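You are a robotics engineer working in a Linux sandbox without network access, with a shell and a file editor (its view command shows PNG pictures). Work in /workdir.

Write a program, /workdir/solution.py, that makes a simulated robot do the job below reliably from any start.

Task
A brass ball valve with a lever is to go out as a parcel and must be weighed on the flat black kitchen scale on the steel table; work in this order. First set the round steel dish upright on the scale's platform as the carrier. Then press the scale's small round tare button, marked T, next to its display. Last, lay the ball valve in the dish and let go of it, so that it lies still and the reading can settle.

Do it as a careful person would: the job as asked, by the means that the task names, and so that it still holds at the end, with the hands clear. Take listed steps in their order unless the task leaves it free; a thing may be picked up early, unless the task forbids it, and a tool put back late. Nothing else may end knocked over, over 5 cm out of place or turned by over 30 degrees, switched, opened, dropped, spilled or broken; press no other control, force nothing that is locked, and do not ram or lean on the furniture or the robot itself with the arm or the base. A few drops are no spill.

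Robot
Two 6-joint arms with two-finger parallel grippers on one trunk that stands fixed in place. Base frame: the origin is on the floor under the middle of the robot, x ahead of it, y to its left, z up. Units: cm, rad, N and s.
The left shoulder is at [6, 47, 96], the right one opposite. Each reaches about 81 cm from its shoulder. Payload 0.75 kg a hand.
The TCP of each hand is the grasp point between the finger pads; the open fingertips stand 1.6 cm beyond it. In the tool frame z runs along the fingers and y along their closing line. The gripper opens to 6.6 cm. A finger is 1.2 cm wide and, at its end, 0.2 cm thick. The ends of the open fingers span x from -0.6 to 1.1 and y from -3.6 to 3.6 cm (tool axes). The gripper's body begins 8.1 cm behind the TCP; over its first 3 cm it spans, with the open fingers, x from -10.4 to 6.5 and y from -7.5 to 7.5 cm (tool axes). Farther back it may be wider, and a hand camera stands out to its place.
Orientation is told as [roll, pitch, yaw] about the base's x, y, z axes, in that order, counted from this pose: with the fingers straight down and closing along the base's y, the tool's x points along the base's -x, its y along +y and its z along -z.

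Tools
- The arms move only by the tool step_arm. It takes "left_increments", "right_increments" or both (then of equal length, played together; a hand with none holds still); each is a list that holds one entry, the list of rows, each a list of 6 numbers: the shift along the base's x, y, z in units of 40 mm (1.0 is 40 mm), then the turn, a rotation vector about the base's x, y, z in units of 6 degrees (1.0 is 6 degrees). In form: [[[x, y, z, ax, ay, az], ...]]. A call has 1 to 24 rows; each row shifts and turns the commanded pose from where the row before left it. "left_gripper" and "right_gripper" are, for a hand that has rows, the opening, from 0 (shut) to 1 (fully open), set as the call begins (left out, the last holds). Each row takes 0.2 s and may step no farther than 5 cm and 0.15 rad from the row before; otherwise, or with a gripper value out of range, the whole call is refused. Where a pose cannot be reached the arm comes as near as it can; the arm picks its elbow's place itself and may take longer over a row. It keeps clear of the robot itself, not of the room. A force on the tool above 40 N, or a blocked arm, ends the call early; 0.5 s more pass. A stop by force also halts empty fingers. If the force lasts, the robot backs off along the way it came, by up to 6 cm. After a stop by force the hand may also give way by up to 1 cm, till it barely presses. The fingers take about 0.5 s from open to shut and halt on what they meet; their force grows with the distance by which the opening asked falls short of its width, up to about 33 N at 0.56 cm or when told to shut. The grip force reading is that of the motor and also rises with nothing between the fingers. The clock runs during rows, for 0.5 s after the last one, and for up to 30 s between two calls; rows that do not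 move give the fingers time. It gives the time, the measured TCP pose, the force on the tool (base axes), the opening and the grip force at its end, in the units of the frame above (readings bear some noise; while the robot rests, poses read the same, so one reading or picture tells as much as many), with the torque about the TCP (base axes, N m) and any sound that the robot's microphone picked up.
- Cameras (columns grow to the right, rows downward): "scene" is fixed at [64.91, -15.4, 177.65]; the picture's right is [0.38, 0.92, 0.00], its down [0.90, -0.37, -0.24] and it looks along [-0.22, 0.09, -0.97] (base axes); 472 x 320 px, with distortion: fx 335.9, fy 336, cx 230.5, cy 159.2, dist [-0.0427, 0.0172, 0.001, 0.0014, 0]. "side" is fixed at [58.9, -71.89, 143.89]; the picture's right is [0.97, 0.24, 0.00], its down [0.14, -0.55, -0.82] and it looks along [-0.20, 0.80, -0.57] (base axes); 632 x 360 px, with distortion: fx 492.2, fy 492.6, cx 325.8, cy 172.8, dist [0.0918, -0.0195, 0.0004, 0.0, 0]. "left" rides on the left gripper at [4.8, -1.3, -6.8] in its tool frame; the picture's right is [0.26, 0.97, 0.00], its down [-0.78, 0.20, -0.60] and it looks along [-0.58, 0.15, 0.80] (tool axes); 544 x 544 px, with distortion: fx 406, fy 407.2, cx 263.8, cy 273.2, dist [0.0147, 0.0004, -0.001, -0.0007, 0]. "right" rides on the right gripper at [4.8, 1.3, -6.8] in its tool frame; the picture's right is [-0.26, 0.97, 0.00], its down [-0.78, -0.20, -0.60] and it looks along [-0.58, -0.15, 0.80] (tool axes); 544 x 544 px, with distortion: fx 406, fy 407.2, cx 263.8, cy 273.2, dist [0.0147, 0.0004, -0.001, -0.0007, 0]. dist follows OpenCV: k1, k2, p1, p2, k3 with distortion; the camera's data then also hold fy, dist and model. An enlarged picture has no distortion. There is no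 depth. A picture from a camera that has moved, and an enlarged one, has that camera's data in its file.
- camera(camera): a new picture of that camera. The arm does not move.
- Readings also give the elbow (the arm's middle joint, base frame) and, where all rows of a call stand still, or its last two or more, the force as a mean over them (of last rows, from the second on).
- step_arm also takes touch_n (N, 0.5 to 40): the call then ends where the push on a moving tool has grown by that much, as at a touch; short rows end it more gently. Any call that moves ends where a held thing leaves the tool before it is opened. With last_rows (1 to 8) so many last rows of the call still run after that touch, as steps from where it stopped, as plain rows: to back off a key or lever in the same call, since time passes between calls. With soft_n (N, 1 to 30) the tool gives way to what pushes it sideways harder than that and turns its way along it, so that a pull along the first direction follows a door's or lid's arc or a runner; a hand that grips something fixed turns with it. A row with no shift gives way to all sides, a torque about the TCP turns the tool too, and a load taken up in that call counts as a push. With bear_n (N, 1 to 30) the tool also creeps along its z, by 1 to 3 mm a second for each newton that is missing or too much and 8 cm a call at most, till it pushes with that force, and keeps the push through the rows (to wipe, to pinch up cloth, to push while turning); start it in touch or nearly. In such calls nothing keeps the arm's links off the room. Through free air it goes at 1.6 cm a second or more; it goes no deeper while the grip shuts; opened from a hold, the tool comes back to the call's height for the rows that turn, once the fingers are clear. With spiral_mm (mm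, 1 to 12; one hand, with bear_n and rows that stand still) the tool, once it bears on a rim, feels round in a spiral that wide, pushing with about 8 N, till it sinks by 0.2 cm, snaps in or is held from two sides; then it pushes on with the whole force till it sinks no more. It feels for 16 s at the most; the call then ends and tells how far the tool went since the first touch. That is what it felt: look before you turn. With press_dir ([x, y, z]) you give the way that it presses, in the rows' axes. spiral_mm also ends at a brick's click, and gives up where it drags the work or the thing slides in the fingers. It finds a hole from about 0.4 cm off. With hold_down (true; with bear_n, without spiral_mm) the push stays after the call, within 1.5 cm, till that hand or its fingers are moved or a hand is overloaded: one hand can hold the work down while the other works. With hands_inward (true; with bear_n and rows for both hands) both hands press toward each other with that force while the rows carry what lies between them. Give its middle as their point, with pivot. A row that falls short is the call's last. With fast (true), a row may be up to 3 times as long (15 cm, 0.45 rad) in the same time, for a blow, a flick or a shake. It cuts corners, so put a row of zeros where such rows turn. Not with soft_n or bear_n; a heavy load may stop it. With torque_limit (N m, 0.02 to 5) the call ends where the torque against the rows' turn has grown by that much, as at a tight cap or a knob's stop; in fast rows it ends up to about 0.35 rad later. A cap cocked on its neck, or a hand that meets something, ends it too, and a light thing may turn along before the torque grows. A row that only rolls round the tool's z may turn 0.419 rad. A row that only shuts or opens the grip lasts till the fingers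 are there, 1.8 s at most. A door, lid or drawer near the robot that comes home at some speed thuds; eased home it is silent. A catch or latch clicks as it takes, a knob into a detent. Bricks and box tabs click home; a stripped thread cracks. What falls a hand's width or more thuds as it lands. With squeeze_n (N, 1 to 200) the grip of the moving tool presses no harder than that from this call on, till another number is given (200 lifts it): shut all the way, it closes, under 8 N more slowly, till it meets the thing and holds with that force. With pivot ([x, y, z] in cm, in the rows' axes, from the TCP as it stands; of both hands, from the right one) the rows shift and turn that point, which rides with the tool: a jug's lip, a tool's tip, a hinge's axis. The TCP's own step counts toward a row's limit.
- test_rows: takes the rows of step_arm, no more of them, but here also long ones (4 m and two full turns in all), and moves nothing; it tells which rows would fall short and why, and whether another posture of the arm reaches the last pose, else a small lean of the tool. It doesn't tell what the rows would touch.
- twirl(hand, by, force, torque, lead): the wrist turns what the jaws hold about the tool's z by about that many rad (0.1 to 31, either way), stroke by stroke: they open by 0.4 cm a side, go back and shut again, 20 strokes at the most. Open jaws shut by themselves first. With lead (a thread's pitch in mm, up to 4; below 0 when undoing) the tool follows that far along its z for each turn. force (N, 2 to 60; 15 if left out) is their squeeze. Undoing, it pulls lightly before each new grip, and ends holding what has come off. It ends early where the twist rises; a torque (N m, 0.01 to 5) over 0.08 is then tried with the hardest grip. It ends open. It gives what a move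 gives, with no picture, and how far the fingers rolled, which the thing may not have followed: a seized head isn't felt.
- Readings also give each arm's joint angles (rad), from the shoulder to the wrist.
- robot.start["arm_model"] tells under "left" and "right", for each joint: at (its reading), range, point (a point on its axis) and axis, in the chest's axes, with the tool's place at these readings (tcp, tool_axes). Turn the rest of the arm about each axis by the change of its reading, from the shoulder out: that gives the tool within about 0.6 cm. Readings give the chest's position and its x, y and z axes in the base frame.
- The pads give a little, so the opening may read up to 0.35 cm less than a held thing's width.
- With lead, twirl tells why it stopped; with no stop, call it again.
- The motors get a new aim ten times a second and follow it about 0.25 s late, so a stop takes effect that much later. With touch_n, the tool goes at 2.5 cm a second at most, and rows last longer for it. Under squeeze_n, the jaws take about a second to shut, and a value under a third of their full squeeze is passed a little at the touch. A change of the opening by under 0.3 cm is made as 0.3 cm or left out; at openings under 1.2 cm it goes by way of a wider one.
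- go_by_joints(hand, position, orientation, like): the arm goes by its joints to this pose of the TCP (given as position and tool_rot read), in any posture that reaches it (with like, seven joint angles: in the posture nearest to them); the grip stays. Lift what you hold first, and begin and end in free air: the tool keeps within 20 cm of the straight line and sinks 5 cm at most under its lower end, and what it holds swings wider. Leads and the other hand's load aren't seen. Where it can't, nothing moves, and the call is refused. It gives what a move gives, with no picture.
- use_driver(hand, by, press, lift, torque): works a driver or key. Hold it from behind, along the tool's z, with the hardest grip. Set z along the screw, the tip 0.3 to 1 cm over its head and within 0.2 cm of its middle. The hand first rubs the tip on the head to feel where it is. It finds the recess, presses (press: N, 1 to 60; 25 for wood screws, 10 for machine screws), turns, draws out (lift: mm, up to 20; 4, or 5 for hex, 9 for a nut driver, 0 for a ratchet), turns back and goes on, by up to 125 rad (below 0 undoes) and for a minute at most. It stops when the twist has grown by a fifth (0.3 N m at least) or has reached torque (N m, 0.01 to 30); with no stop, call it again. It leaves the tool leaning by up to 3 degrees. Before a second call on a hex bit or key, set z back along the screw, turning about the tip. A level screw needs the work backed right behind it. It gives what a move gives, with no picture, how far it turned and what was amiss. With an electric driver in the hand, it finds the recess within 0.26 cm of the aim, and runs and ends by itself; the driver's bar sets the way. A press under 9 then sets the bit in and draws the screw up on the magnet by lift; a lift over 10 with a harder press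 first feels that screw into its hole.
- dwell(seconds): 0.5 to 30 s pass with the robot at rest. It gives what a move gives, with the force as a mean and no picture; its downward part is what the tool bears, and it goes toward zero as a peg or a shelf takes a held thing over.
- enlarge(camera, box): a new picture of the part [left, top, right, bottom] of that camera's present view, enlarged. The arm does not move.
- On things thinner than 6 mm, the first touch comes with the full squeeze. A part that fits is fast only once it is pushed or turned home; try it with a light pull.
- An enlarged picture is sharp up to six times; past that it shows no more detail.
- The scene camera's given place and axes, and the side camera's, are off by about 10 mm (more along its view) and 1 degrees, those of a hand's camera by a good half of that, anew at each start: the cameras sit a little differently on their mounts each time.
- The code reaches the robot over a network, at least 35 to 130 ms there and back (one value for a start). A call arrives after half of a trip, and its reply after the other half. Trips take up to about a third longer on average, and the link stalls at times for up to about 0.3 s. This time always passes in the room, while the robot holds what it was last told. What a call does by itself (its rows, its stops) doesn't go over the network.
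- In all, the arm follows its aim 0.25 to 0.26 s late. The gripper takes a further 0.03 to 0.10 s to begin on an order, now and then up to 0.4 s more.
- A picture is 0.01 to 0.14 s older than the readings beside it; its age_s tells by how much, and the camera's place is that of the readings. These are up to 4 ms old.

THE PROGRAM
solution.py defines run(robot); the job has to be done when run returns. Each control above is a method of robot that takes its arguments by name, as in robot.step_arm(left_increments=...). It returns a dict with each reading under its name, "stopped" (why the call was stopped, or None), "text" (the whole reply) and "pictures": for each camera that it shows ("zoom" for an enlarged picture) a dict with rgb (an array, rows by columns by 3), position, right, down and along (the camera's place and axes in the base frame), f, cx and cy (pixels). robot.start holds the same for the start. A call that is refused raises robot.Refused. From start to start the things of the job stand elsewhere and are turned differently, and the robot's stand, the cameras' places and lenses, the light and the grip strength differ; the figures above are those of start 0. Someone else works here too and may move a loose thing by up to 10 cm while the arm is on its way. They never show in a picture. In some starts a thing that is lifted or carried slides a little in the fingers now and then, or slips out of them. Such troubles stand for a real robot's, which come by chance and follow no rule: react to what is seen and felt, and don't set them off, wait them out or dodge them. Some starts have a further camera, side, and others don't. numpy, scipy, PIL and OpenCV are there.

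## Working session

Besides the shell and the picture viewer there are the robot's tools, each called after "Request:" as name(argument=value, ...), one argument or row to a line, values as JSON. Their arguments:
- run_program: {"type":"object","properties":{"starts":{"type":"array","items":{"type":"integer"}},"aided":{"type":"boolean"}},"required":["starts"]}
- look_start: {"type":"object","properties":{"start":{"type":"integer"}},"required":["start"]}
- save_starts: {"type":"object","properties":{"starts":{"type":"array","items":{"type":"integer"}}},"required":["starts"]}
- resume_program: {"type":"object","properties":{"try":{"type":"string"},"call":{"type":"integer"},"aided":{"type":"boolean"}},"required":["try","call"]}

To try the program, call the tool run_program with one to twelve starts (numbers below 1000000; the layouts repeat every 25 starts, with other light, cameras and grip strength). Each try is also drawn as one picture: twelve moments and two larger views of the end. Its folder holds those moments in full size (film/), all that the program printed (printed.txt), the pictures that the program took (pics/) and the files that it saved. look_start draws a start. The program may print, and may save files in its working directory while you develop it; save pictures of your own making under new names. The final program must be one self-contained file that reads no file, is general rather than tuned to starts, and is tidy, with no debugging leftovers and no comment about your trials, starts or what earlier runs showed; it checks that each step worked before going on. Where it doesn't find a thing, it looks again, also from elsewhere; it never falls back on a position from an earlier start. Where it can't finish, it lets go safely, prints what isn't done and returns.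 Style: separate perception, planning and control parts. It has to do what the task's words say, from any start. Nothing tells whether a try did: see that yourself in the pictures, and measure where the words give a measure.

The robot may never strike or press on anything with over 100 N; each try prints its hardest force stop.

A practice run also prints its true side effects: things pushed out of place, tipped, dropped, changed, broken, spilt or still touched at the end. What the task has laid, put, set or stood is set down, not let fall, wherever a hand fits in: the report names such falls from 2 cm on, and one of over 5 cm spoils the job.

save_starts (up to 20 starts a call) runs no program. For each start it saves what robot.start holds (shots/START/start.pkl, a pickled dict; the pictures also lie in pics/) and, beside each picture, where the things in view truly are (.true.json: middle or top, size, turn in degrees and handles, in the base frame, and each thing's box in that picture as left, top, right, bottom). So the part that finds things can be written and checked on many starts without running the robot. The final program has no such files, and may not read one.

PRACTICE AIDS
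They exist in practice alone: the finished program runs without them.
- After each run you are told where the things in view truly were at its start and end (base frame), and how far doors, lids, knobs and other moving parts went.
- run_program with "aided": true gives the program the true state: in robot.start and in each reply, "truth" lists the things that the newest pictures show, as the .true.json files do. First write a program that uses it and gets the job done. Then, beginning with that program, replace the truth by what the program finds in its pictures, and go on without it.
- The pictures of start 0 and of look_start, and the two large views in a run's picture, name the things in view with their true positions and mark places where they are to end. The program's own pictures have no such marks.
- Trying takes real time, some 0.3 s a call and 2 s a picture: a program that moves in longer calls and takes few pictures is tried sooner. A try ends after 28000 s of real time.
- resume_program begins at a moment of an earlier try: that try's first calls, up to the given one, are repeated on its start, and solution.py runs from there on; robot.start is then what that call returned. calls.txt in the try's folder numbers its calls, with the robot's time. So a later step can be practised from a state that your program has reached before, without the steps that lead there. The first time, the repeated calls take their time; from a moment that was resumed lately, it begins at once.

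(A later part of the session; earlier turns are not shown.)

```bash
cd /workdir && cat src/c_planning.py
```

```text
# ======================================================================================= Planning
# Every pose of a hand gets a strain: well under 1 when it is easy, and rising steeply toward the
# end of the arm's reach, the joints' limits and anything that the hand could touch.

STRAIN_LIMIT = 14.0


@dataclass
class World:
    """Where things are believed to be."""
    table: float = TABLE_HEIGHT
    scale: np.ndarray = None
    dish: np.ndarray = None
    valve: np.ndarray = None
    bottle: np.ndarray = None
    proven_top: tuple = ()  # the least and greatest x and y that are known to be table

    def without(self, name):
        return replace(self, **{name: None})

    def over_scale(self, pose):
        return self.scale is not None and bool(
            (abs(apply(inverse(self.scale), origin(pose))[:2]) < SCALE_HALF).all())

    def frame(self, name):
        return level_frame(getattr(self, name))

    def carried_to(self, name, frame):
        """A thing's pose if it lies as it does now, but with its level frame here."""
        return frame @ inverse(self.frame(name)) @ getattr(self, name)

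    def leave_under(self, name, frame):
        """Take a carried thing to have come to rest straight below this frame."""
        pose = self.carried_to(name, level_frame(frame))
        pose[2, 3] = self.resting_height(name, pose)
        setattr(self, name, pose)

    def prove_top(self):
        """Take the box round the three things, wherever they have rested, to be table."""
        corners = np.concatenate([apply(self.scale, slab(((-11.0, 8.5), (11.0, 8.5)), 0, 0)),
                                  circle(origin(self.dish), DISH_RIM, 4),
                                  circle(origin(self.valve), VALVE_HALF, 4)])[:, :2]
        corners = np.array([*corners, *self.proven_top])
        self.proven_top = corners.min(0), corners.max(0)

    def dish_is_placed(self, tolerance):
        return bool(distance(self.dish, self.scale @ shift(*PAN)) < tolerance)

    def valve_is_in_dish(self):
        return self.valve is not None and distance(self.valve, self.dish) < 4.0

    def valve_is_in_the_way(self):
        """Whether the valve lies in the dish, on the scale or against it."""
        balls, radius = thing_balls("valve")
        over = abs(apply(inverse(self.scale) @ self.valve, balls)[:, :2]) - radius < SCALE_HALF
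        return self.valve_is_in_dish() or over.all(1).any()

    def resting_height(self, name, pose):
        """The height that the pose of the dish or the valve has when it rests at this place."""
        height = self.table + SCALE_HEIGHT * self.over_scale(pose)
        if name == "dish":
            return height
        if self.dish is not None and distance(pose, self.dish) < DISH_FLOOR:
            height = self.dish[2, 3] + DISH_FLOOR_HEIGHT
        return height + VALVE_BORE_HEIGHT

    def gap_to_supports(self, points):
        gap = points[..., 2] - self.table
        if self.scale is not None:
            local = apply(inverse(self.scale), points)
            beside = np.linalg.norm(np.maximum(abs(local[..., :2]) - SCALE_HALF, 0), axis=-1)
            gap = np.minimum(gap, np.where(beside > 0, np.hypot(beside, local[..., 2].clip(0)),
                                           local[..., 2]))
        return gap

    def gap_to_things(self, points):
        gap = np.full(points.shape[:-1], np.inf)
        if self.dish is not None:
            local = apply(inverse(self.dish), points)
            section = np.stack([np.linalg.norm(local[..., :2], axis=-1), local[..., 2]], -1)
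            gap = np.minimum(gap, gap_to_bar(section, (6.1, 0.3), (7.2, DISH_HEIGHT), 0.2))
        if self.valve is not None:
            gap = np.minimum(gap, gap_to_valve(apply(inverse(self.valve), points)))
        if self.bottle is not None:
            local = apply(inverse(self.bottle), points)
            local[..., 2] -= local[..., 2].clip(0, BOTTLE_HEIGHT - 1)
            half = BOTTLE_HALF[0] - BOTTLE_HALF[1]
            gap = np.minimum(gap, gap_to_bar(local, (-half, 0, 0), (half, 0, 0), BOTTLE_HALF[1]))
        return gap


def gap_to_bar(points, first, second, radius):
    points, axis = points - first, np.subtract(second, first)
    share = (points @ axis / (axis @ axis)).clip(0, 1)
    return np.linalg.norm(points - share[..., None] * axis, axis=-1) - radius


def gap_to_lever(points):
    return gap_to_bar(points, (0, 0, 2.8), (3.7, 0, 3.1), 0.8)


def gap_to_valve(points):
    return np.minimum(gap_to_bar(points, (-3.1, 0, 0), (3.1, 0, 0), 1.6), gap_to_lever(points))


def body_balls(opening):
    """Centres and radii of balls round the fingers' roots, the rail, the camera and the wrist."""
    balls = [(0, side * (opening / 2 + 0.7), -6.0, 1.8) for side in (-1, 1)]
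    balls += [(x, y, -9.2, 1.2) for x in (-1.5, 1.5) for y in (-6.4, -3.6, 3.6, 6.4)]
    balls += [(5.2, y, -7.5, 1.2) for y in (-1.4, 0.0, 1.4)]
    balls += [(0, 0, -10.5, 3.3), (-7.8, 0, -11.0, 3.2), (0, 0, -15.5, 3.5), (0, 0, -21.0, 4.5)]
    return np.array(balls)[:, :3], np.array(balls)[:, 3]


def hand_balls(opening):
    """The hand as balls in the tool frame: centres, radii, and how near the table each may come."""
    fingers = finger_corners(opening, (0.0, 1.5, 3.0, 5.0))
    allowance = np.broadcast_to(np.array([1.5, 0.9, 0.3, 0.0])[:, None, None], fingers.shape[:-1])
    centres, radii = body_balls(opening)
    return (np.concatenate([fingers.reshape(-1, 3), centres]),
            np.r_[np.zeros(allowance.size), radii], np.r_[allowance.ravel(), 0 * radii])


def thing_balls(name):
    """The dish or the valve as centres and radii of balls in its own frame."""
    if name == "dish":
        rims = [circle((0, 0, DISH_HEIGHT - 0.3), DISH_RIM - 0.3, 16), circle((0, 0, 0.3), 5.9, 16)]
        return np.concatenate(rims), 0.3
    return np.array([(-3.0, 0, 0), (0, 0, 0), (3.0, 0, 0), (3.0, 0, 2.0)]), VALVE_RADIUS


class Linkage:
    """An arm's geometry. The joints: waist, shoulder, elbow, forearm roll, wrist bend and roll."""
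    UPPER_ARM, FOREARM, HAND = 30.585, 30.005, 19.97

    def __init__(self, shoulder):
        self.shoulder = np.asarray(shoulder, float)
        self.skew = np.zeros(3)  # the turn from the tool's axes as they read to the true ones

    def as_read(self, tool):
        return twisted(tool, -self.skew)

    def stretch(self, reading):
        return np.linalg.norm(apply(reading, (0, 0, -self.HAND)) - self.shoulder, axis=-1)

    def bearing(self, pose):
        offset = origin(pose) - self.shoulder
        return np.arctan2(offset[..., 1], offset[..., 0])

    def joints(self, reading):
        a, b = self.UPPER_ARM, self.FOREARM
        x, y, z = np.moveaxis(apply(reading, (0, 0, -self.HAND)) - self.shoulder, -1, 0)
        span = self.stretch(reading).clip(5.0, a + b - 0.01)
        waist = np.arctan2(y, x)
        shoulder = np.arctan2(z, np.hypot(x, y)) + np.arccos((a * a + span ** 2 - b * b) / (2 * a * span))
        elbow = np.arccos((span ** 2 - a * a - b * b) / (2 * a * b))
        wrist = turn("y", shoulder - elbow) @ turn("z", -waist) @ reading @ turn("y", -np.pi / 2)
        return np.stack([waist, shoulder, elbow, np.arctan2(wrist[..., 1, 0], -wrist[..., 2, 0]),
                         np.arccos(wrist[..., 0, 0].clip(-1, 1)),
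                         np.arctan2(wrist[..., 0, 1], wrist[..., 0, 2])], -1)

    def reading(self, joints):
        waist, shoulder, elbow, forearm, bend, roll = np.moveaxis(joints, -1, 0)
        return (shift(*self.shoulder) @ turn("z", waist) @ turn("y", -shoulder)
                @ shift(self.UPPER_ARM, 0, 0) @ turn("y", elbow) @ shift(self.FOREARM, 0, 0)
                @ turn("x", forearm) @ turn("y", bend) @ turn("x", roll) @ shift(self.HAND, 0, 0)
                @ turn("y", np.pi / 2))

    def strain(self, tool):
        reading = self.as_read(tool)
        stretch = self.stretch(reading)
        _, _, _, forearm, bend, roll = np.moveaxis(self.joints(reading), -1, 0)
        return (barrier(stretch - 56.2, 0.7) + barrier(30 - stretch, 2.0)
                + barrier(0.36 - bend, 0.06) + barrier(bend - 1.98, 0.06)
                + barrier(abs(forearm) - 1.6, 0.15) + barrier(abs(roll) - 2.5, 0.14))


def barrier(excess, width):
    return np.exp(np.minimum(excess / width, 12.0))


def strain(arm, world, tools, opening, margin=0.0, load=None):
    """The strain of tool poses; margin is extra room to keep, and load a Grip on a carried thing."""
    flat = tools.reshape(-1, 4, 4)
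    total = arm.strain(flat)
    centres, radii, allowance = hand_balls(opening)
    reachable = np.flatnonzero(total < 20 * STRAIN_LIMIT)
    for part in (reachable[first:first + 4000] for first in range(0, len(reachable), 4000)):
        points = apply(flat[part], centres).reshape(-1, 3)
        gap = np.minimum(world.gap_to_supports(points).reshape(-1, len(radii)) + allowance,
                         world.gap_to_things(points).reshape(-1, len(radii))) - radii
        total[part] += barrier(1.2 + margin - gap.min(1), 0.5)
        if load is not None:
            balls, radius = thing_balls(load.name)
            points = apply(flat[part] @ inverse(load.hold), balls).reshape(-1, 3)
            gap = np.minimum(world.gap_to_supports(points), world.gap_to_things(points)) - radius
            total[part] += barrier(2.1 - gap.reshape(-1, len(balls)).min(1), 0.25)
    return total.reshape(tools.shape[:-2])


@dataclass
class Grip:
    """A way to hold a thing; the tool's poses are given in the thing's level frame."""
    name: str
    take: np.ndarray  # as the fingers shut
    lift: np.ndarray  # as the thing leaves its support
    hold: np.ndarray  # when the thing, sagging a little or lined up by the pads, hangs level
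    opening: float  # on the way in and out
    width: tuple  # the least and most that the shut fingers may read
    doubt: float  # how much less it is liked than the best of grips


def dish_grips():
    """Grips on the dish's wall; some slant along it to gain reach, and let it hang lower."""
    grips = []
    for angle, roll, slant in zip(*grid(np.arange(0, 360, 15), (-90, 90), (0, -28, 28))):
        slanted = slant != 0
        take, hold = (turn("z", angle * DEG) @ shift(-7.0, 0, height)
                      @ leaning(0, lean * DEG, roll * DEG) @ turn("y", slant * DEG) @ shift(-0.35, 0, 0)
                      for height, lean in ((3.35, 15), (3.35 + 0.5 * slanted, 19)))
        grips.append(Grip("dish", take, hold, hold, 4.2, (0.08, 0.9), 3.0 * slanted))
    return grips


def valve_grips(valve, plain=False):
    """Grips across the valve's body or a nut that keep off its lever.

    Unless plain, some are narrow, some take just the end of a nut to gain reach, and some are
    askew: their pads line the valve up as they shut.
    """
    places = [(-2.95, 0.0), (0.0, 1.5), (2.95, 1.5), *([] if plain else [(-3.85, 3.0), (3.85, 3.0)])]
    styles = [(FULL_OPENING, 0)]
    if not plain:
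        styles += [(5.0, 0), *((FULL_OPENING, askew) for askew in (-30, -20, -10, 10, 20, 30))]
    into_valve, grips = inverse(valve) @ level_frame(valve), []
    for (place, doubt), (opening, askew) in itertools.product(places, styles):
        at_end = abs(place) > 3.0
        if (place >= 0 and not is_upright(valve)) or (abs(askew) > 20 and (at_end or not place)):
            continue
        width = 2 * (VALVE_FLAT if place else VALVE_RADIUS)
        fingers = finger_corners(width + 0.2, np.arange(6.0)).reshape(-1, 3)
        centres, radii = body_balls(width)
        ways = [np.pi * (place > 0)] if at_end else [0, np.pi]
        for way, lean in zip(*grid(ways, np.arange(49 * at_end, 58, 7) * DEG)):
            take, hold = (shift(place, 0, 0) @ leaning(way + angle, lean) @ shift(-0.25, 0, -0.6)
                          for angle in (askew * DEG, 0.0))
            tools = into_valve @ np.stack([take, hold])
            if (gap_to_lever(apply(tools, fingers)).min() > 0.3
                    and (gap_to_valve(apply(tools, centres)) - radii).min() > 1.6):
                extra = lean ** 2 + 0.5 * (FULL_OPENING - opening) + (askew / 13) ** 2
                grips.append(Grip("valve", take, take, hold, opening, (2.1, 3.8), doubt + extra))
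    return grips


def grips_for(name, pose, plain=False):
    return dish_grips() if name == "dish" else valve_grips(pose, plain)


def backed_off(tool):
    """The pose from which the open fingers go in, and to which they come out."""
    return shift(0, 0, 1.8) @ tool @ shift(0, 0, -5.0)


def carrying_lift(name, final):
    """How far above its resting place a thing is carried; the valve has to clear the dish's rim."""
    return DISH_HEIGHT - DISH_FLOOR_HEIGHT + 1.8 if final and name == "valve" else 2.5


def handling_strain(arm, world, grip, places, lift, taking):
    """The strain of taking a thing at these places, or of setting it down there."""
    tools = places @ (grip.take if taking else grip.hold)
    poses = np.stack([tools, shift(0, 0, lift) @ tools, backed_off(tools)])
    return strain(arm, world, poses, grip.opening).max(0)


def final_places(world, name):
    """Where the thing may end, and how much less each place is liked than the very middle."""
    yaws = np.arange(0, 360, 10) * DEG
    if name == "dish":
        return shift(*apply(world.scale, PAN)) @ turn("z", yaws), 0 * yaws
    yaw, along, across = grid(yaws, (-0.9, 0.0, 0.9), (-1.2, 0.0, 1.2))
    middle = shift(*origin(world.dish)[:2], world.resting_height(name, world.dish))
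    return middle @ turn("z", yaw) @ shift(along, across, 0), 1.5 * along ** 2 + 0.5 * across ** 2


def spare_places(arms, world, name):
    """Free places on the table where one hand can leave a thing for the other, with their doubt."""
    low, high = world.proven_top
    x, y = grid(*(np.arange(first + 4.0, last - 4.0, 2.0) for first, last in zip(low, high)))
    places = shift(x, y, world.table + VALVE_BORE_HEIGHT * (name == "valve"))
    places = (places[:, None] @ turn("z", np.arange(0, 360, 15) * DEG)).reshape(-1, 4, 4)
    balls, radius = thing_balls(name)
    points, others = apply(places, balls), replace(world.without(name), table=-np.inf)
    room = (np.minimum(others.gap_to_supports(points), others.gap_to_things(points)) - radius).min(1)
    overhang = np.maximum(low - points[..., :2], points[..., :2] - high).max((1, 2)) + radius
    doubt = barrier(2.0 - room, 0.8) + barrier(overhang - 2.0, 1.2)
    farness = np.max([distance(places, shift(*arm.shoulder)) for arm in arms.values()], 0)
    chosen = [index for index in np.argsort(farness) if room[index] > 1.2][:1000]
    return places[chosen], doubt[chosen]


@dataclass
class Transfer:
    hand: str
    grip: Grip
    place: np.ndarray
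    final: bool
    cost: float


class TransferPlanner:
    """Chooses hand, grip and place that bring a thing to its goal, or where another hand can.

    With aside, the thing is only put out of the way.
    """
    RELAY_COST = 5.0

    def __init__(self, arms, world, name, aside=False):
        self.arms, self.world, self.name, self.aside = arms, world.without(name), name, aside
        self.pose = getattr(world, name)
        self.finals, self.final_doubt = final_places(world, name)
        self.spares, self.spare_doubt = spare_places(arms, world, name)

    def costs(self, hand, grip, places, final=False, taking=False):
        lift = carrying_lift(self.name, final)
        cost = handling_strain(self.arms[hand], self.world, grip, places, lift, taking)
        return np.where(cost < STRAIN_LIMIT, cost, np.inf)

    def swing(self, places):
        angle = (heading(places) - heading(self.pose) + np.pi) % (2 * np.pi) - np.pi
        return 0.2 * abs(angle) + 0.02 * distance(self.pose, places)

    def finish(self, hand, grip):
        cost = self.costs(hand, grip, self.finals, final=True)
        cost += self.final_doubt + self.swing(self.finals)
        return Transfer(hand, grip, self.finals[cost.argmin()], True, cost.min())

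    def onward(self):
        """For each spare place, the least cost of going on from there to the goal."""
        onward = np.full(len(self.spares), 2 * STRAIN_LIMIT if self.aside else np.inf)
        for hand, grip in itertools.product(self.arms, grips_for(self.name, self.pose, plain=True)):
            rest = grip.doubt + self.finish(hand, grip).cost
            better = onward > rest
            onward[better] = np.minimum(
                onward[better], rest + self.costs(hand, grip, self.spares[better], taking=True))
        return onward

    def relay(self, hand, grip):
        rest = self.onward + self.spare_doubt + self.swing(self.spares)
        useful = np.argsort(rest)[:max(1, np.isfinite(rest).sum())]
        cost = self.RELAY_COST + rest[useful] + self.costs(hand, grip, self.spares[useful])
        return Transfer(hand, grip, self.spares[useful[cost.argmin()]], False, cost.min())

    def plan(self, favourite=None):
        """The best transfer from where the thing is, or None; its cost is that of the taking."""
        takes = [(grip.doubt + float(self.costs(hand, grip, level_frame(self.pose), taking=True)),
                  hand, grip) for hand in self.arms for grip in grips_for(self.name, self.pose)]
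        takes.sort(key=lambda take: take[0])
        ways = [] if self.aside else [(self.finish, 0.0)]
        ways += [(self.relay, self.RELAY_COST)] if len(self.spares) else []
        best, least = None, np.inf
        for (way, floor), (cost, hand, grip) in itertools.product(ways, takes):
            bonus = 1.5 * (hand == favourite)
            if cost + floor - bonus < least:
                transfer = way(hand, grip)
                if cost + transfer.cost - bonus < least:
                    best, least = replace(transfer, cost=cost), cost + transfer.cost - bonus
        return best


FINGERTIP = shift(-0.47, 0, -1.567)  # the tool's pose, seen from the tip of the shut fingers


@dataclass
class Spin:
    """A push of the shut fingers that swings the valve round on its foot."""
    hand: str
    path: np.ndarray  # tool poses in the valve's level frame; the first is clear of the valve
    cost: float  # of the push and of taking the valve afterward


def valve_pushes():
    """Contacts on the valve's nuts and ends (x inward), and the poses that pushes lead it through.

    The valve turns about a point beyond its middle, the farther out the less leverage a push has.
    """
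    contacts = [shift(x, side * VALVE_FLAT, -0.2) @ turn("z", -side * np.pi / 2)
                for x in (-3.3, 3.3) for side in (-1, 1)]
    contacts += [turn("z", end) @ shift(-VALVE_HALF, 0, -0.2) for end in (0, np.pi)]
    pushes = []
    for contact, slant in itertools.product(contacts, (-35 * DEG, 0.0, 35 * DEG)):
        force = (contact @ turn("z", slant))[:3, 0]
        leverage = np.cross(origin(contact), force)[2]
        if abs(leverage) > 2.0:
            centre = shift(*np.cross((0, 0, VALVE_DRAG_RADIUS ** 2 / leverage), force))
            for arc in np.sign(leverage) * np.arange(25, 90, 15) * DEG:
                swing = turn("z", np.linspace(0, arc, 6))
                pushes.append((contact, centre @ swing @ inverse(centre)))
    return map(np.array, zip(*pushes))


def taking_outlook(arms, world, places):
    """The cost of taking the valve at these places, rising gently where it is out of reach."""
    cost = np.min([grip.doubt + handling_strain(arm, world.without("valve"), grip, places, 2.5, True)
                   for arm in arms.values() for grip in valve_grips(world.valve)], 0)
    return np.minimum(cost, 8.0) + 4.0 * np.log(np.maximum(cost / 8.0, 1.0))


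def plan_spin(arms, world):
    """The push that best turns the valve to where a hand can take it, or None."""
    frame, others = level_frame(world.valve), world.without("valve")
    contacts, motions = valve_pushes()
    outlook = taking_outlook(arms, world, frame @ motions[:, -2:]).mean(1)
    outlook += 0.5 * abs(heading(motions[:, -1]))

    push, way, lean = grid(range(len(contacts)), np.arange(-30, 31, 10) * DEG,
                           np.r_[25:50:8, 52:59:2] * DEG)
    frames = frame @ motions[push][:, [0, *range(6)]]
    tips = frames @ contacts[push, None] @ shift(np.r_[-2.2, [-0.3] * 6], 0, 0)
    into_valve = inverse(frames @ inverse(frame) @ world.valve)
    fingers = finger_corners(0.0, np.arange(6.0)).reshape(-1, 3)
    spins = []
    for hand, arm in arms.items():
        direction = arm.bearing(frame) + way
        tools = shift(*np.moveaxis(origin(tips), -1, 0)) @ leaning(direction, lean)[:, None] @ FINGERTIP
        entry = np.stack([tools[:, 0], backed_off(tools[:, 0])], 1)
        cost = np.maximum(strain(arm, world, entry, 0.0).max(1), strain(arm, others, tools, 0.0).max(1))
        facing = np.cos(heading(tips) - direction[:, None]).min(1)
        lever = gap_to_lever(apply(into_valve @ tools, fingers)).min((1, 2))
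        cost[(cost > STRAIN_LIMIT) | (facing < 0.25) | (lever < 0.4)] = np.inf
        cost = 0.5 * cost + outlook[push] + way ** 2
        spins.append(Spin(hand, inverse(frame) @ tools[cost.argmin()], cost.min()))
    best = min(spins, key=lambda spin: spin.cost)
    return best if np.isfinite(best.cost) else None


def plan_handling(arms, world, name, aside=False, favourite=None):
    """The Transfer to make next, a Spin where the valve lies too awkwardly for one, or None."""
    transfer = TransferPlanner(arms, world, name, aside).plan(favourite)
    if name == "valve" and (not transfer or transfer.cost > 6.0):
        spin = plan_spin(arms, world)
        if spin and (not transfer or spin.cost + 1.0 < min(transfer.cost, 9.0)):
            return spin
    return transfer


def plan_press(arms, world):
    """The hand and the tool's pose with the shut fingers' tip on the tare button."""
    options = []
    for hand, arm in arms.items():
        button = world.scale @ shift(*BUTTON)
        way, lean = grid(np.arange(-60, 61, 15) * DEG, np.arange(0, 41, 5) * DEG)
        tools = shift(*origin(button)) @ leaning(arm.bearing(button) + way, lean) @ FINGERTIP
        cost = np.maximum(strain(arm, world, tools, 0.0), strain(arm, world, shift(0, 0, 4) @ tools, 0.0))
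        cost += 0.3 * way ** 2 + 4 * lean ** 2
        options.append((cost.min(), hand, tools[cost.argmin()]))
    cost, hand, tool = min(options, key=lambda option: option[0])
    if cost > STRAIN_LIMIT:
        raise Setback("no hand reaches the tare button")
    return hand, tool


def plan_viewpoint(arm, world, mount, target, reach, like=None):
    """A tool pose from which the camera sees a point from about reach cm, above the fingertips."""
    way, lean, factor = grid(np.arange(-90, 91, 15) * DEG, np.arange(-20, 46, 5) * DEG, (1, 1.2, 1.5, 1.9))
    place = shift(*target)
    in_tool = apply(mount, np.outer(reach * factor, (-0.03, -0.19, 0.98)))
    tools = place @ leaning(arm.bearing(place) + way, lean) @ shift(*-in_tool.T)
    cost = strain(arm, world, tools, FULL_OPENING, margin=2.5) + 2 * (factor - 1) + 1.5 * lean ** 2
    sight = np.linspace(origin(tools @ mount), target, 14, axis=1)
    cost += barrier(2.0 - World(bottle=world.bottle).gap_to_things(sight[:, :-4]).min(1), 1.0)
    cost += 0.4 * (abs(way) if like is None else np.linalg.norm(rotation_between(like, tools), axis=-1))
    if cost.min() > STRAIN_LIMIT:
        raise Setback("no place to look from")
    return tools[cost.argmin()]


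def plan_route(arm, world, start, goal, opening, load=None):
    """Tool poses to pass on the way to a goal. A carried thing stays level and low."""
    random = np.random.default_rng(0)
    steps = np.linspace(0, 1, 13)[1:]
    margin = 0.0 if load else 1.0
    ends = strain(arm, world, np.stack([start, goal]), opening, margin, load)
    for stops, count in ((1, 300), (2, 1500)):
        boldness = np.linspace(0, 1, count)[:, None, None]
        vias = blend(start, goal, np.sort(random.uniform(0.1, 0.9, (count, stops))))
        vias[..., :3, 3] += boldness * random.normal((0, 0, 2), (10, 10, 4), (count, stops, 3))
        tilt = 0.0 if load else 0.3
        vias = twisted(vias, boldness * random.normal(0, (tilt, tilt, 0.9 * stops), (count, stops, 3)))
        knots = np.concatenate([np.tile(start, (count, 1, 1, 1)), vias, np.tile(goal, (count, 1, 1, 1))], 1)
        paths = blend(knots[:, :-1, None], knots[:, 1:, None], steps).reshape(count, -1, 4, 4)
        strains = strain(arm, world, paths, opening, margin, load)
        legs = (np.linalg.norm(np.diff(origin(knots), axis=1), axis=-1)
                + 10 * np.linalg.norm(rotation_between(knots[:, :-1], knots[:, 1:]), axis=-1))
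        effort = strains + (0.5 * (paths[..., 2, 3] - min(start[2, 3], goal[2, 3])) if load else 0.0)
        cost = ((1 + effort.reshape(count, stops + 1, -1).mean(-1)) * legs).sum(1)
        cost[strains.max(1) > max(STRAIN_LIMIT / 2, 1.3 * ends.max())] = np.inf
        if np.isfinite(cost.min()):
            return list(knots[cost.argmin(), 1:])
    raise Setback("no free way for the hand")
```

```bash
cd /workdir && cat src/d_control.py src/e_job.py
```

```text
# ======================================================================================== Control

class Arm(Linkage):
    """Moves one hand. Each joint is aimed past its goal by what it gives to weight and friction."""
    SLACK = np.array([0.002, 0.0, 0.007, 0.002, 0.004, 0.002])
    SAG, LOAD_SAG, SHOULDER_SLACK = 5.9e-4, 2.0e-4, 4.2e-4  # for each cm that the wrist is out

    def __init__(self, robot, hand):
        side = 1 if hand == "left" else -1
        super().__init__(np.add(robot.start["chest position"], (6.0, 47.0 * side, 0.0)))
        self.robot, self.hand = robot, hand
        self.home = shift(29.0, 33.0 * side, 110.0) @ leaning(0.0, 0.0)
        self.state = robot.start
        self.opening = FULL_OPENING
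        self.loaded = False
        self.stalls = self.clicks = 0
        self.rebase()

    def measured(self):
        pose = shift(*self.state[f"{self.hand}_position"])
        pose[:3, :3] = Rotation.from_euler("xyz", self.state[f"{self.hand}_tool_rot"]).as_matrix()
        return pose @ turn("y", np.pi)

    def pose(self):
        return twisted(self.measured(), self.skew)

    def width(self):
        return self.state[f"{self.hand}_gripper_width"]

    def holds_something(self):
        return self.opening == 0.0 and self.width() > 0.1

    def overshot(self, joints):
        """The pose to aim at so that the joints come to rest at these angles."""
        out = self.UPPER_ARM * np.cos(joints[1]) + self.FOREARM * np.cos(joints[1] - joints[2])
        give = self.SLACK * self.way
        give[1] = out * (self.SAG + self.LOAD_SAG * self.loaded + self.SHOULDER_SLACK * self.way[1])
        return self.reading(joints + give)

    def rebase(self):
        """Take the commanded pose to lie where the tool is, as it does after a stop."""
        self.aim, self.way = self.measured(), np.zeros(6)
        neutral = self.overshot(self.joints(self.aim))
        self.offset = origin(self.aim) - origin(neutral)
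        self.tilt = inverse(shift(*self.offset) @ neutral) @ self.aim

    def aims_for(self, tools, since):
        """The commands that make the tool pass these poses, coming from the pose since."""
        last, aims = self.joints(self.as_read(since)), []
        for joints in self.joints(self.as_read(tools)):
            moving = abs(joints - last) > 0.0015
            self.way = np.where(moving, np.sign(joints - last), self.way)
            last = np.where(moving, joints, last)
            aims.append(shift(*self.offset) @ self.overshot(joints) @ self.tilt)
        return aims

    def send(self, aims, **options):
        """Command the tool through these poses, a row for each; tells whether it got through.

        With the arm stretched, the joints' friction alone may read as an overload and stall it.
        A few such stalls leave the caller to go on; any other stop is a setback.
        """
        rows = []
        for aim in aims:
            step, twist = origin(aim) - origin(self.aim), rotation_between(self.aim, aim)
            count = 1 + int(max(np.linalg.norm(step) / 4.5, np.linalg.norm(twist) / 0.14))
            rows += [(np.r_[step / 4.0, twist / (6 * DEG)] / count).tolist()] * count
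            self.aim = aim
        for first in range(0, len(rows), 24):
            options[f"{self.hand}_increments"] = [rows[first:first + 24]]
            self.state = self.robot.step_arm(**options)
            self.clicks += "click" in str(self.state.get("heard"))
            stop = self.state["stopped"]
            if stop or "out of reach" in self.state["text"]:
                self.rebase()
                self.stalls += 1
                if stop and "force" in stop and self.stretch(self.aim) > 53 and self.stalls <= 6:
                    return False
                self.stalls = 0
                raise Setback(f"the {self.hand} arm was held up: {stop or 'out of reach'}")
        self.stalls = 0
        return True

    def glide(self, knots, pace):
        """Command a smooth way through the poses, at about pace cm a row."""
        ends = np.stack([self.pose(), *knots])
        shifts = np.linalg.norm(np.diff(origin(ends), axis=0), axis=1)
        turns = np.linalg.norm(rotation_between(ends[:-1], ends[1:]), axis=1)
        legs = np.maximum(shifts / pace, turns / min(0.1, 0.06 * pace)) + 1e-6
        marks = np.r_[0, np.cumsum(legs)]
        even = np.linspace(0, 1, int(1.25 * marks[-1]) + 2)[1:]
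        along = marks[-1] * (even - 0.4 * np.sin(2 * np.pi * even) / (2 * np.pi))
        leg = np.searchsorted(marks, along).clip(1, len(legs)) - 1
        tools = blend(ends[leg], ends[leg + 1], (along - marks[leg]) / legs[leg])
        while not self.send(self.aims_for(np.concatenate([tools, tools[-1:]]), self.pose())):
            tools = tools[np.linalg.norm(origin(tools) - origin(self.pose()), axis=1).argmin():]

    def move(self, knots, pace, tolerance=np.inf):
        """Go through the poses and learn from the miss; try twice more to get within tolerance."""
        goal = knots[-1]
        for attempt in range(3):
            self.glide([goal] if attempt else knots, pace)
            miss = origin(goal) - origin(self.pose())
            if np.linalg.norm(miss) > (1.6 if attempt == 2 else 3.5):
                raise Setback(f"the {self.hand} hand did not get to its goal")
            self.offset += 0.7 * miss
            self.tilt = self.tilt @ blend(np.eye(4), inverse(shift(*miss) @ self.pose()) @ goal, 0.7)
            if np.linalg.norm(miss) < tolerance:
                return

    def feel_down(self, lowest, press):
        """Sink toward a pose, till a click or till the tool stays press cm behind its aim.

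        Tells whether it met something.
        """
        last, clicks = self.pose(), self.clicks
        for above in np.arange(last[2, 3] - lowest[2, 3] - 0.4, -press - 0.4, -0.4):
            goal = shift(0, 0, above) @ lowest
            self.send(self.aims_for(blend(last, goal, (0.5, 1.0)), last))
            last, miss = goal, origin(goal) - origin(self.pose())
            if self.clicks > clicks or -miss[2] > press:
                return True
            if -miss[2] < 0.3:
                self.offset[:2] += 0.4 * miss[:2]
        return False

    def ease(self):
        """Stop pressing and bearing, without moving."""
        self.way, self.loaded = np.zeros(6), False
        self.send(self.aims_for(self.pose()[None], self.pose()))

    def set_opening(self, opening):
        if opening != self.opening or (opening and abs(self.width() - opening) > 0.5):
            self.opening = opening
            while not self.send([self.aim] * 4, **{f"{self.hand}_gripper": opening / FULL_OPENING}):
                continue


class Body:
    """Both arms, moved along planned routes through the world as it is believed to be."""

    def __init__(self, robot, world):
        self.arms = {hand: Arm(robot, hand) for hand in HANDS}
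        self.world = world

    def clicks(self):
        return sum(arm.clicks for arm in self.arms.values())

    def nearest_arm(self, pose):
        return min(self.arms.values(), key=lambda arm: distance(pose, shift(*arm.shoulder)))

    def travel(self, arm, goal, load=None, tolerance=np.inf):
        if load:
            route = plan_route(arm, self.world.without(load.name), arm.pose(), goal, arm.width(), load)
        else:
            route = plan_route(arm, self.world, arm.pose(), goal, arm.opening)
        arm.move(route, 1.6 if load else 3.0, tolerance)

    def go_home(self):
        for arm in self.arms.values():
            if np.linalg.norm(origin(arm.pose()) - origin(arm.home)) > 3:
                self.travel(arm, arm.home)
            arm.set_opening(FULL_OPENING)


# ======================================================================================== The job

class Scout:
    """Keeps the world up to date by looking."""

    def __init__(self, robot, body, world):
        self.eyes, self.body, self.arms, self.world = Eyes(robot), body, body.arms, world
        self.calibrated = False
        self.missed = {}

    def look(self, arm, target, reach, like=None):
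        if arm.hand not in self.eyes.mounts:
            self.eyes.from_hand(arm)
        mount = self.eyes.mounts[arm.hand]
        self.body.travel(arm, plan_viewpoint(arm, self.world, mount, target, reach, like))
        arm.set_opening(FULL_OPENING)
        return self.eyes.from_hand(arm)

    def sight(self, name, view, by_hand, target=None):
        camera = (1.5 if self.calibrated else 3.5) * DEG * by_hand
        height = 0.1 if self.calibrated and not by_hand else 0.5
        return sight(self.world, name, view, spreads(camera=camera, height=height), target)

    def note(self, name, view, by_hand, target=None):
        """Look for a thing in a view and keep its place; tells whether it was found."""
        fit = self.sight(name, view, by_hand, target)
        if fit:
            setattr(self.world, name, fit.pose)
        return bool(fit)

    def note_bottle(self, views):
        pose = find_bottle(views, self.world.table)
        if pose is not None:
            self.world.bottle = pose

    def survey(self):
        """With the hands at home, find all three things, by the fixed cameras if they can."""
        self.body.go_home()
        missing = ["scale", "dish", "valve"]
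        for camera in self.eyes.fixed:
            if missing:
                view = self.eyes.from_room(camera)
                missing = [name for name in missing if not self.note(name, view, False)]
        for name in missing:
            self.search(name)
        if not self.calibrated:
            self.calibrate()

    def search(self, name):
        """Sweep the table with the hands' cameras for a thing, beginning at its last place."""
        last = getattr(self.world, name)
        places = [] if last is None else [origin(last)]
        places += [np.array((x, y, self.world.table)) for y in (0, -22, 22) for x in (46, 66)]
        for place in places:
            view = self.look(self.body.nearest_arm(shift(*place)), place, 36.0)
            found = self.note(name, view, True, place)
            self.body.go_home()
            if found:
                return
        raise Setback(f"the {name} is nowhere to be seen")

    def calibrate(self):
        """Learn from the scale how each hand's camera and the fixed ones truly stand."""
        world, poses = self.world, {}
        self.note_bottle([self.eyes.from_hand(arm) for arm in self.arms.values()])
        for hand, arm in self.arms.items():
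            for reach in (34.0, 44.0):
                view = past(self.look(arm, origin(world.scale), reach), "dish", world.dish)
                fit = find_scale(view, world.scale, spreads(4 * DEG, 1.6, 0.9, 0.6 * DEG))
                if fit:
                    break
            else:
                raise Setback(f"the {hand} camera doesn't find the scale")
            arm.skew = rotation_between(arm.measured(), twisted(arm.pose(), fit.camera_turn))
            poses[hand] = fit.pose
            self.body.go_home()
        world.scale = poses[self.body.nearest_arm(world.scale).hand]
        world.table = world.scale[2, 3] - SCALE_HEIGHT
        for camera in self.eyes.fixed:
            self.eyes.register(camera, world.scale)
        world.dish = None
        self.calibrated = True
        self.survey()
        self.note_bottle([*self.eyes.latest.values(), *map(self.eyes.from_hand, self.arms.values())])

    def inspect(self, arm, name):
        """Measure a thing, and a bottle that stands near it, with the hand that is to handle it."""
        world = self.world
        if world.bottle is not None and distance(world.bottle, getattr(world, name)) < 20:
            self.note_bottle([self.look(arm, apply(world.bottle, (0, 0, 4.0)), 32.0)])
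        for reach in {"dish": (27.0, 38.0), "valve": (21.0, 34.0)}[name]:
            if self.note(name, self.look(arm, origin(getattr(world, name)), reach), True):
                return
        raise Setback(f"the {name} is no longer where it was seen")

    def follow(self, name, arm, in_front=None):
        """Check that a thing near the hand is still in its place, and refine that; gives its shift.

        in_front is the name and pose of a thing that hides a part of it. Where the hand sees too
        little, a fixed camera does the check. A thing that was missed at a place before, and has
        been found there again since, is taken to be there.
        """
        last = getattr(self.world, name)
        for camera in (arm.hand, *self.eyes.fixed):
            view = self.eyes.past_hand(camera, arm)
            view = past(view, *in_front) if in_front else view
            if can_follow(name, view, last):
                pose = follow(name, view, last)
                if pose is None and (name not in self.missed or distance(self.missed[name], last) > 2):
                    self.missed[name] = last
                    raise Setback(f"the {name} has been moved")
                if pose is not None and camera == arm.hand:
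                    setattr(self.world, name, pose)
                break
        return shift(*(origin(getattr(self.world, name)) - origin(last))[:2], 0)

    def display_is_zero(self):
        """Read the display, by a fixed camera if one can, else by a hand's; None if none can."""
        middle = apply(self.world.scale, DISPLAY)
        for camera in self.eyes.latest:
            view = self.eyes.close_up(camera, middle, 9.0)
            fit = view and self.sight("scale", view, False)
            answer = fit and read_display(view, fit.pose)
            if answer is not None:
                return answer
        view = self.look(self.arms[plan_press(self.arms, self.world)[0]], middle, 20.0)
        fit = self.sight("scale", view, True)
        self.body.go_home()
        if fit:
            view.pose = twisted(view.pose, fit.camera_turn, view.pivot)
        return fit and read_display(view, fit.pose)


class Job:
    """The steps. Each round looks how things stand and does what is next, or does it again."""
    MOST_ROUNDS, MOST_SETBACKS = 36, 16

    def __init__(self, robot):
        self.robot, self.world = robot, World()
        self.body = Body(robot, self.world)
        self.arms = self.body.arms
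        self.scout = Scout(robot, self.body, self.world)
        self.placed = self.tared = self.laid = False
        self.clicks = 0  # how often the button had clicked when the scale was tared
        self.lowered = set()  # the things that were set down at their goal, not let fall there
        self.load = None  # while a thing is held: the arm, the grip and where it may be set down

    def run(self):
        setbacks = 0
        for _ in range(self.MOST_ROUNDS):
            try:
                self.let_go()
                if self.step():
                    print("Done: the valve lies in the dish on the tared scale.")
                    return
            except (Setback, self.robot.Refused) as setback:
                print("Setback:", setback)
                setbacks += 1
                if setbacks == self.MOST_SETBACKS:
                    break
        with contextlib.suppress(Setback, self.robot.Refused):
            self.let_go()
            self.body.go_home()
        steps = {"setting the dish on the scale": self.placed, "taring the scale": self.tared,
                 "laying the valve in the dish": self.laid}
        print("Not done:", ", ".join(step for step, done in steps.items() if not done))

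    def step(self):
        """Look how things stand and do the next thing; tells whether all is done."""
        world = self.world
        self.scout.survey()
        world.prove_top()
        self.placed = "dish" in self.lowered and world.dish_is_placed(2.2 if self.tared else 1.6)
        self.tared &= self.placed and self.body.clicks() == self.clicks
        if not self.tared and world.valve_is_in_the_way():
            self.handle("valve", aside=True)
        elif not self.placed:
            self.handle("dish")
        elif not self.tared:
            self.tare()
        elif not ("valve" in self.lowered and world.valve_is_in_dish()):
            self.handle("valve")
        else:
            self.robot.dwell(seconds=2.0)
            self.tared = self.laid = not self.scout.display_is_zero()
        return self.laid

    def tare(self):
        world = self.world
        hand, tool = plan_press(self.arms, world)
        arm = self.arms[hand]
        view = self.scout.look(arm, apply(world.scale, np.add(DISPLAY, BUTTON) / 2), 20.0, tool)
        if not self.scout.note("scale", view, True):
            raise Setback("the scale is no longer where it was seen")
        tool = plan_press({hand: arm}, world)[1]
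        arm.set_opening(0.0)
        self.body.travel(arm, shift(0, 0, 4.0) @ tool)
        tool = self.scout.follow("scale", arm, ("dish", world.dish)) @ tool
        arm.move([shift(0, 0, 1.2) @ tool], 0.7, tolerance=0.3)
        earlier = self.body.clicks()
        arm.feel_down(shift(0, 0, -1.0) @ tool, 0.8)
        arm.move([shift(0, 0, 4.0) @ tool], 1.0)
        self.body.go_home()
        self.clicks, zero = self.body.clicks(), self.scout.display_is_zero()
        self.tared = self.clicks > earlier if zero is None else zero
        if not self.tared:
            raise Setback("the scale did not take the tare")

    def handle(self, name, aside=False):
        """Bring the dish or the valve a step nearer to its goal, or put it aside."""
        plan = plan_handling(self.arms, self.world, name, aside)
        arm = self.arms[plan.hand] if plan else self.body.nearest_arm(getattr(self.world, name))
        self.scout.inspect(arm, name)
        plan = plan_handling(self.arms, self.world, name, aside, arm.hand)
        if not plan:
            raise Setback(f"no hand can take the {name} where it is")
        if plan.hand != arm.hand:
            self.body.go_home()
            arm = self.arms[plan.hand]
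        if isinstance(plan, Spin):
            self.spin(arm, plan.path)
        else:
            self.take(arm, plan.grip)
            self.put(arm, plan.grip, plan.place, plan.final)

    def approach(self, arm, name, tool, opening):
        """Bring the hand to a pose given in a thing's level frame, watching the thing on the way."""
        arm.set_opening(opening)
        self.body.travel(arm, backed_off(self.world.frame(name) @ tool))
        for share, tolerance in ((0.45, np.inf), (0.0, 0.45)):
            self.scout.follow(name, arm)
            goal = self.world.frame(name) @ tool
            arm.move([blend(goal, backed_off(goal), share)], 0.8, tolerance)

    def spin(self, arm, path):
        self.approach(arm, "valve", path[0], 0.0)
        tools = self.world.frame("valve") @ path
        arm.move(tools[1:], 0.45)
        arm.move([shift(0, 0, 0.5) @ tools[-1] @ shift(0, 0, -2.0), backed_off(tools[-1])], 1.0)

    def take(self, arm, grip):
        self.approach(arm, grip.name, grip.take, grip.opening)
        tool = self.world.frame(grip.name) @ grip.lift
        self.load = arm, grip, tool
        self.lowered.discard(grip.name)
        arm.set_opening(0.0)
        width = arm.width()
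        if not grip.width[0] < width < grip.width[1]:
            raise Setback(f"the fingers did not shut on the {grip.name} as they should")
        arm.loaded = True
        arm.move([shift(0, 0, carrying_lift(grip.name, False)) @ tool], 0.7, tolerance=0.7)
        if not arm.holds_something() or abs(arm.width() - width) > 0.35:
            raise Setback(f"the {grip.name} slipped as it was lifted")

    def put(self, arm, grip, place, final):
        name, world = grip.name, self.world
        hover = shift(0, 0, carrying_lift(name, final)) @ place @ grip.hold
        self.body.travel(arm, hover, grip, tolerance=0.7)
        if not arm.holds_something():
            raise Setback(f"the {name} slipped out of the fingers")
        if final:
            held = name, world.carried_to(name, arm.pose() @ inverse(grip.hold))
            place = self.scout.follow("scale" if name == "dish" else "dish", arm, held) @ place
        self.load = arm, grip, place @ grip.hold
        self.let_go()
        if final:
            self.lowered.add(name)

    def let_go(self):
        """Set down what a hand holds, and bring hands that are among the things up out of them."""
        if self.load:
            arm, grip, tool = self.load
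            if arm.loaded:
                if arm.holds_something():
                    self.set_down(arm, grip, tool)
                self.world.leave_under(grip.name, arm.pose() @ inverse(grip.hold))
            arm.ease()
            arm.set_opening(grip.opening)
            self.load = None
            arm.move([backed_off(arm.pose())], 1.0)
        for arm in self.arms.values():
            if arm.pose()[2, 3] < self.world.table + 4.5:
                arm.move([backed_off(arm.pose())], 1.0)

    def set_down(self, arm, grip, tool):
        """Lower a held thing till it rests: at the given pose if it gets there, else where it is."""
        if distance(arm.pose(), tool) > 2.0:
            try:
                self.body.travel(arm, shift(0, 0, carrying_lift(grip.name, False)) @ tool, grip)
            except Setback:
                tool = shift(0, 0, tool[2, 3] - arm.pose()[2, 3]) @ arm.pose()
        arm.feel_down(shift(0, 0, -1.5) @ tool, 0.6)


def run(robot):
    Job(robot).run()
```

```bash
cd /workdir && ls runs | tail -12 && cat dev/tr.sh dev/sum.sh && cat runs/016_start128/printed.txt | head -30 && wc -l runs/016_start128/trace.txt && grep -n -i "stop\|setback\|SLIP" runs/016_start128/trace.txt | cut -c1-220
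```

```text
015_start143
015_start144
015_start145
015_start146
016_start126
016_start127
016_start128
016_start130
016_start131
016_start134
016_start139
016_start145
#!/bin/bash
# tr.sh RUN FROM TO [grep -v pattern]
awk -v a=$2 -v b=$3 '{ if (match($0,/^\[[0-9]+ /) || match($0,/^\[[0-9]+\]/)) n=substr($0,2,RLENGTH-2)+0; if (n>=a && n<=b) print }' /workdir/runs/$1/trace.txt | grep -v "${4:-zzzz}" | sed 's/  */ /g; s/, view, /,/; s/Sighting//; s/cam \[0. 0. 0.\] //; s/ tilt 0//g; s/ [0-9]*s\]/]/; s/([0-9.]*s) //' | cut -c1-${W:-210}
#!/bin/bash
for r in "$@"; do echo "== $r"; W=400 /workdir/dev/tr.sh $r ${A:-0} ${B:-999} | grep -E "> take|> spin|> search|(move|opening).*true|feel_down|stopped|RAISED|None \| true|Setback" | sed -E 's/move\(.*\) -> None/move/; s/F \[[^]]*\]//; s/feel_down\(\[[^]]* ([0-9.]+) ?\][^)]*\)/feel \1/; s/yaw -?[0-9]+ tilt [0-9]+ +w/w/; s/> take\((left|right), Grip/TAKE \1 /' | cut -c1-130; done
Setback: the dish has been moved
   FORCED SLIP dish 7.8 before goal, w 0.21 | true [53.7, 3.0, 89.1] yaw -5.0 tilt 3
Setback: forced slip
   !! heard 117 click
   FORCED SLIP valve 6.8 before goal, w 0.00 | true [57.7, 6.8, 89.8] yaw 25.0 tilt 105
Setback: forced slip
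Setback: the fingers did not shut on the valve as they should
Setback: the valve has been moved
   !! heard 239 click
Done: the valve lies in the dish on the tared scale.
calls 306 clock 545.2 stops 2
336 runs/016_start128/trace.txt
29:Setback: the dish has been moved
78:   FORCED SLIP dish 7.8 before goal, w 0.21 | true [53.7, 3.0, 89.1] yaw -5.0 tilt 3
79:Setback: forced slip
155:   FORCED SLIP valve 6.8 before goal, w 0.00 | true [57.7, 6.8, 89.8] yaw 25.0 tilt 105
156:Setback: forced slip
174:[ !! stopped at call 150 stopped in row 3 (left hand): the force on the tool passed its limit at 40 N (the readings stretch ['59.7', '42.9']
176:[ !! stopped at call 152 stopped in row 1 (left hand): the force on the tool passed its limit at 40 N (the readings stretch ['59.7', '42.9']
178:Setback: the fingers did not shut on the valve as they should
198:Setback: the valve has been moved
336:calls 306 clock 545.2 stops 2
```

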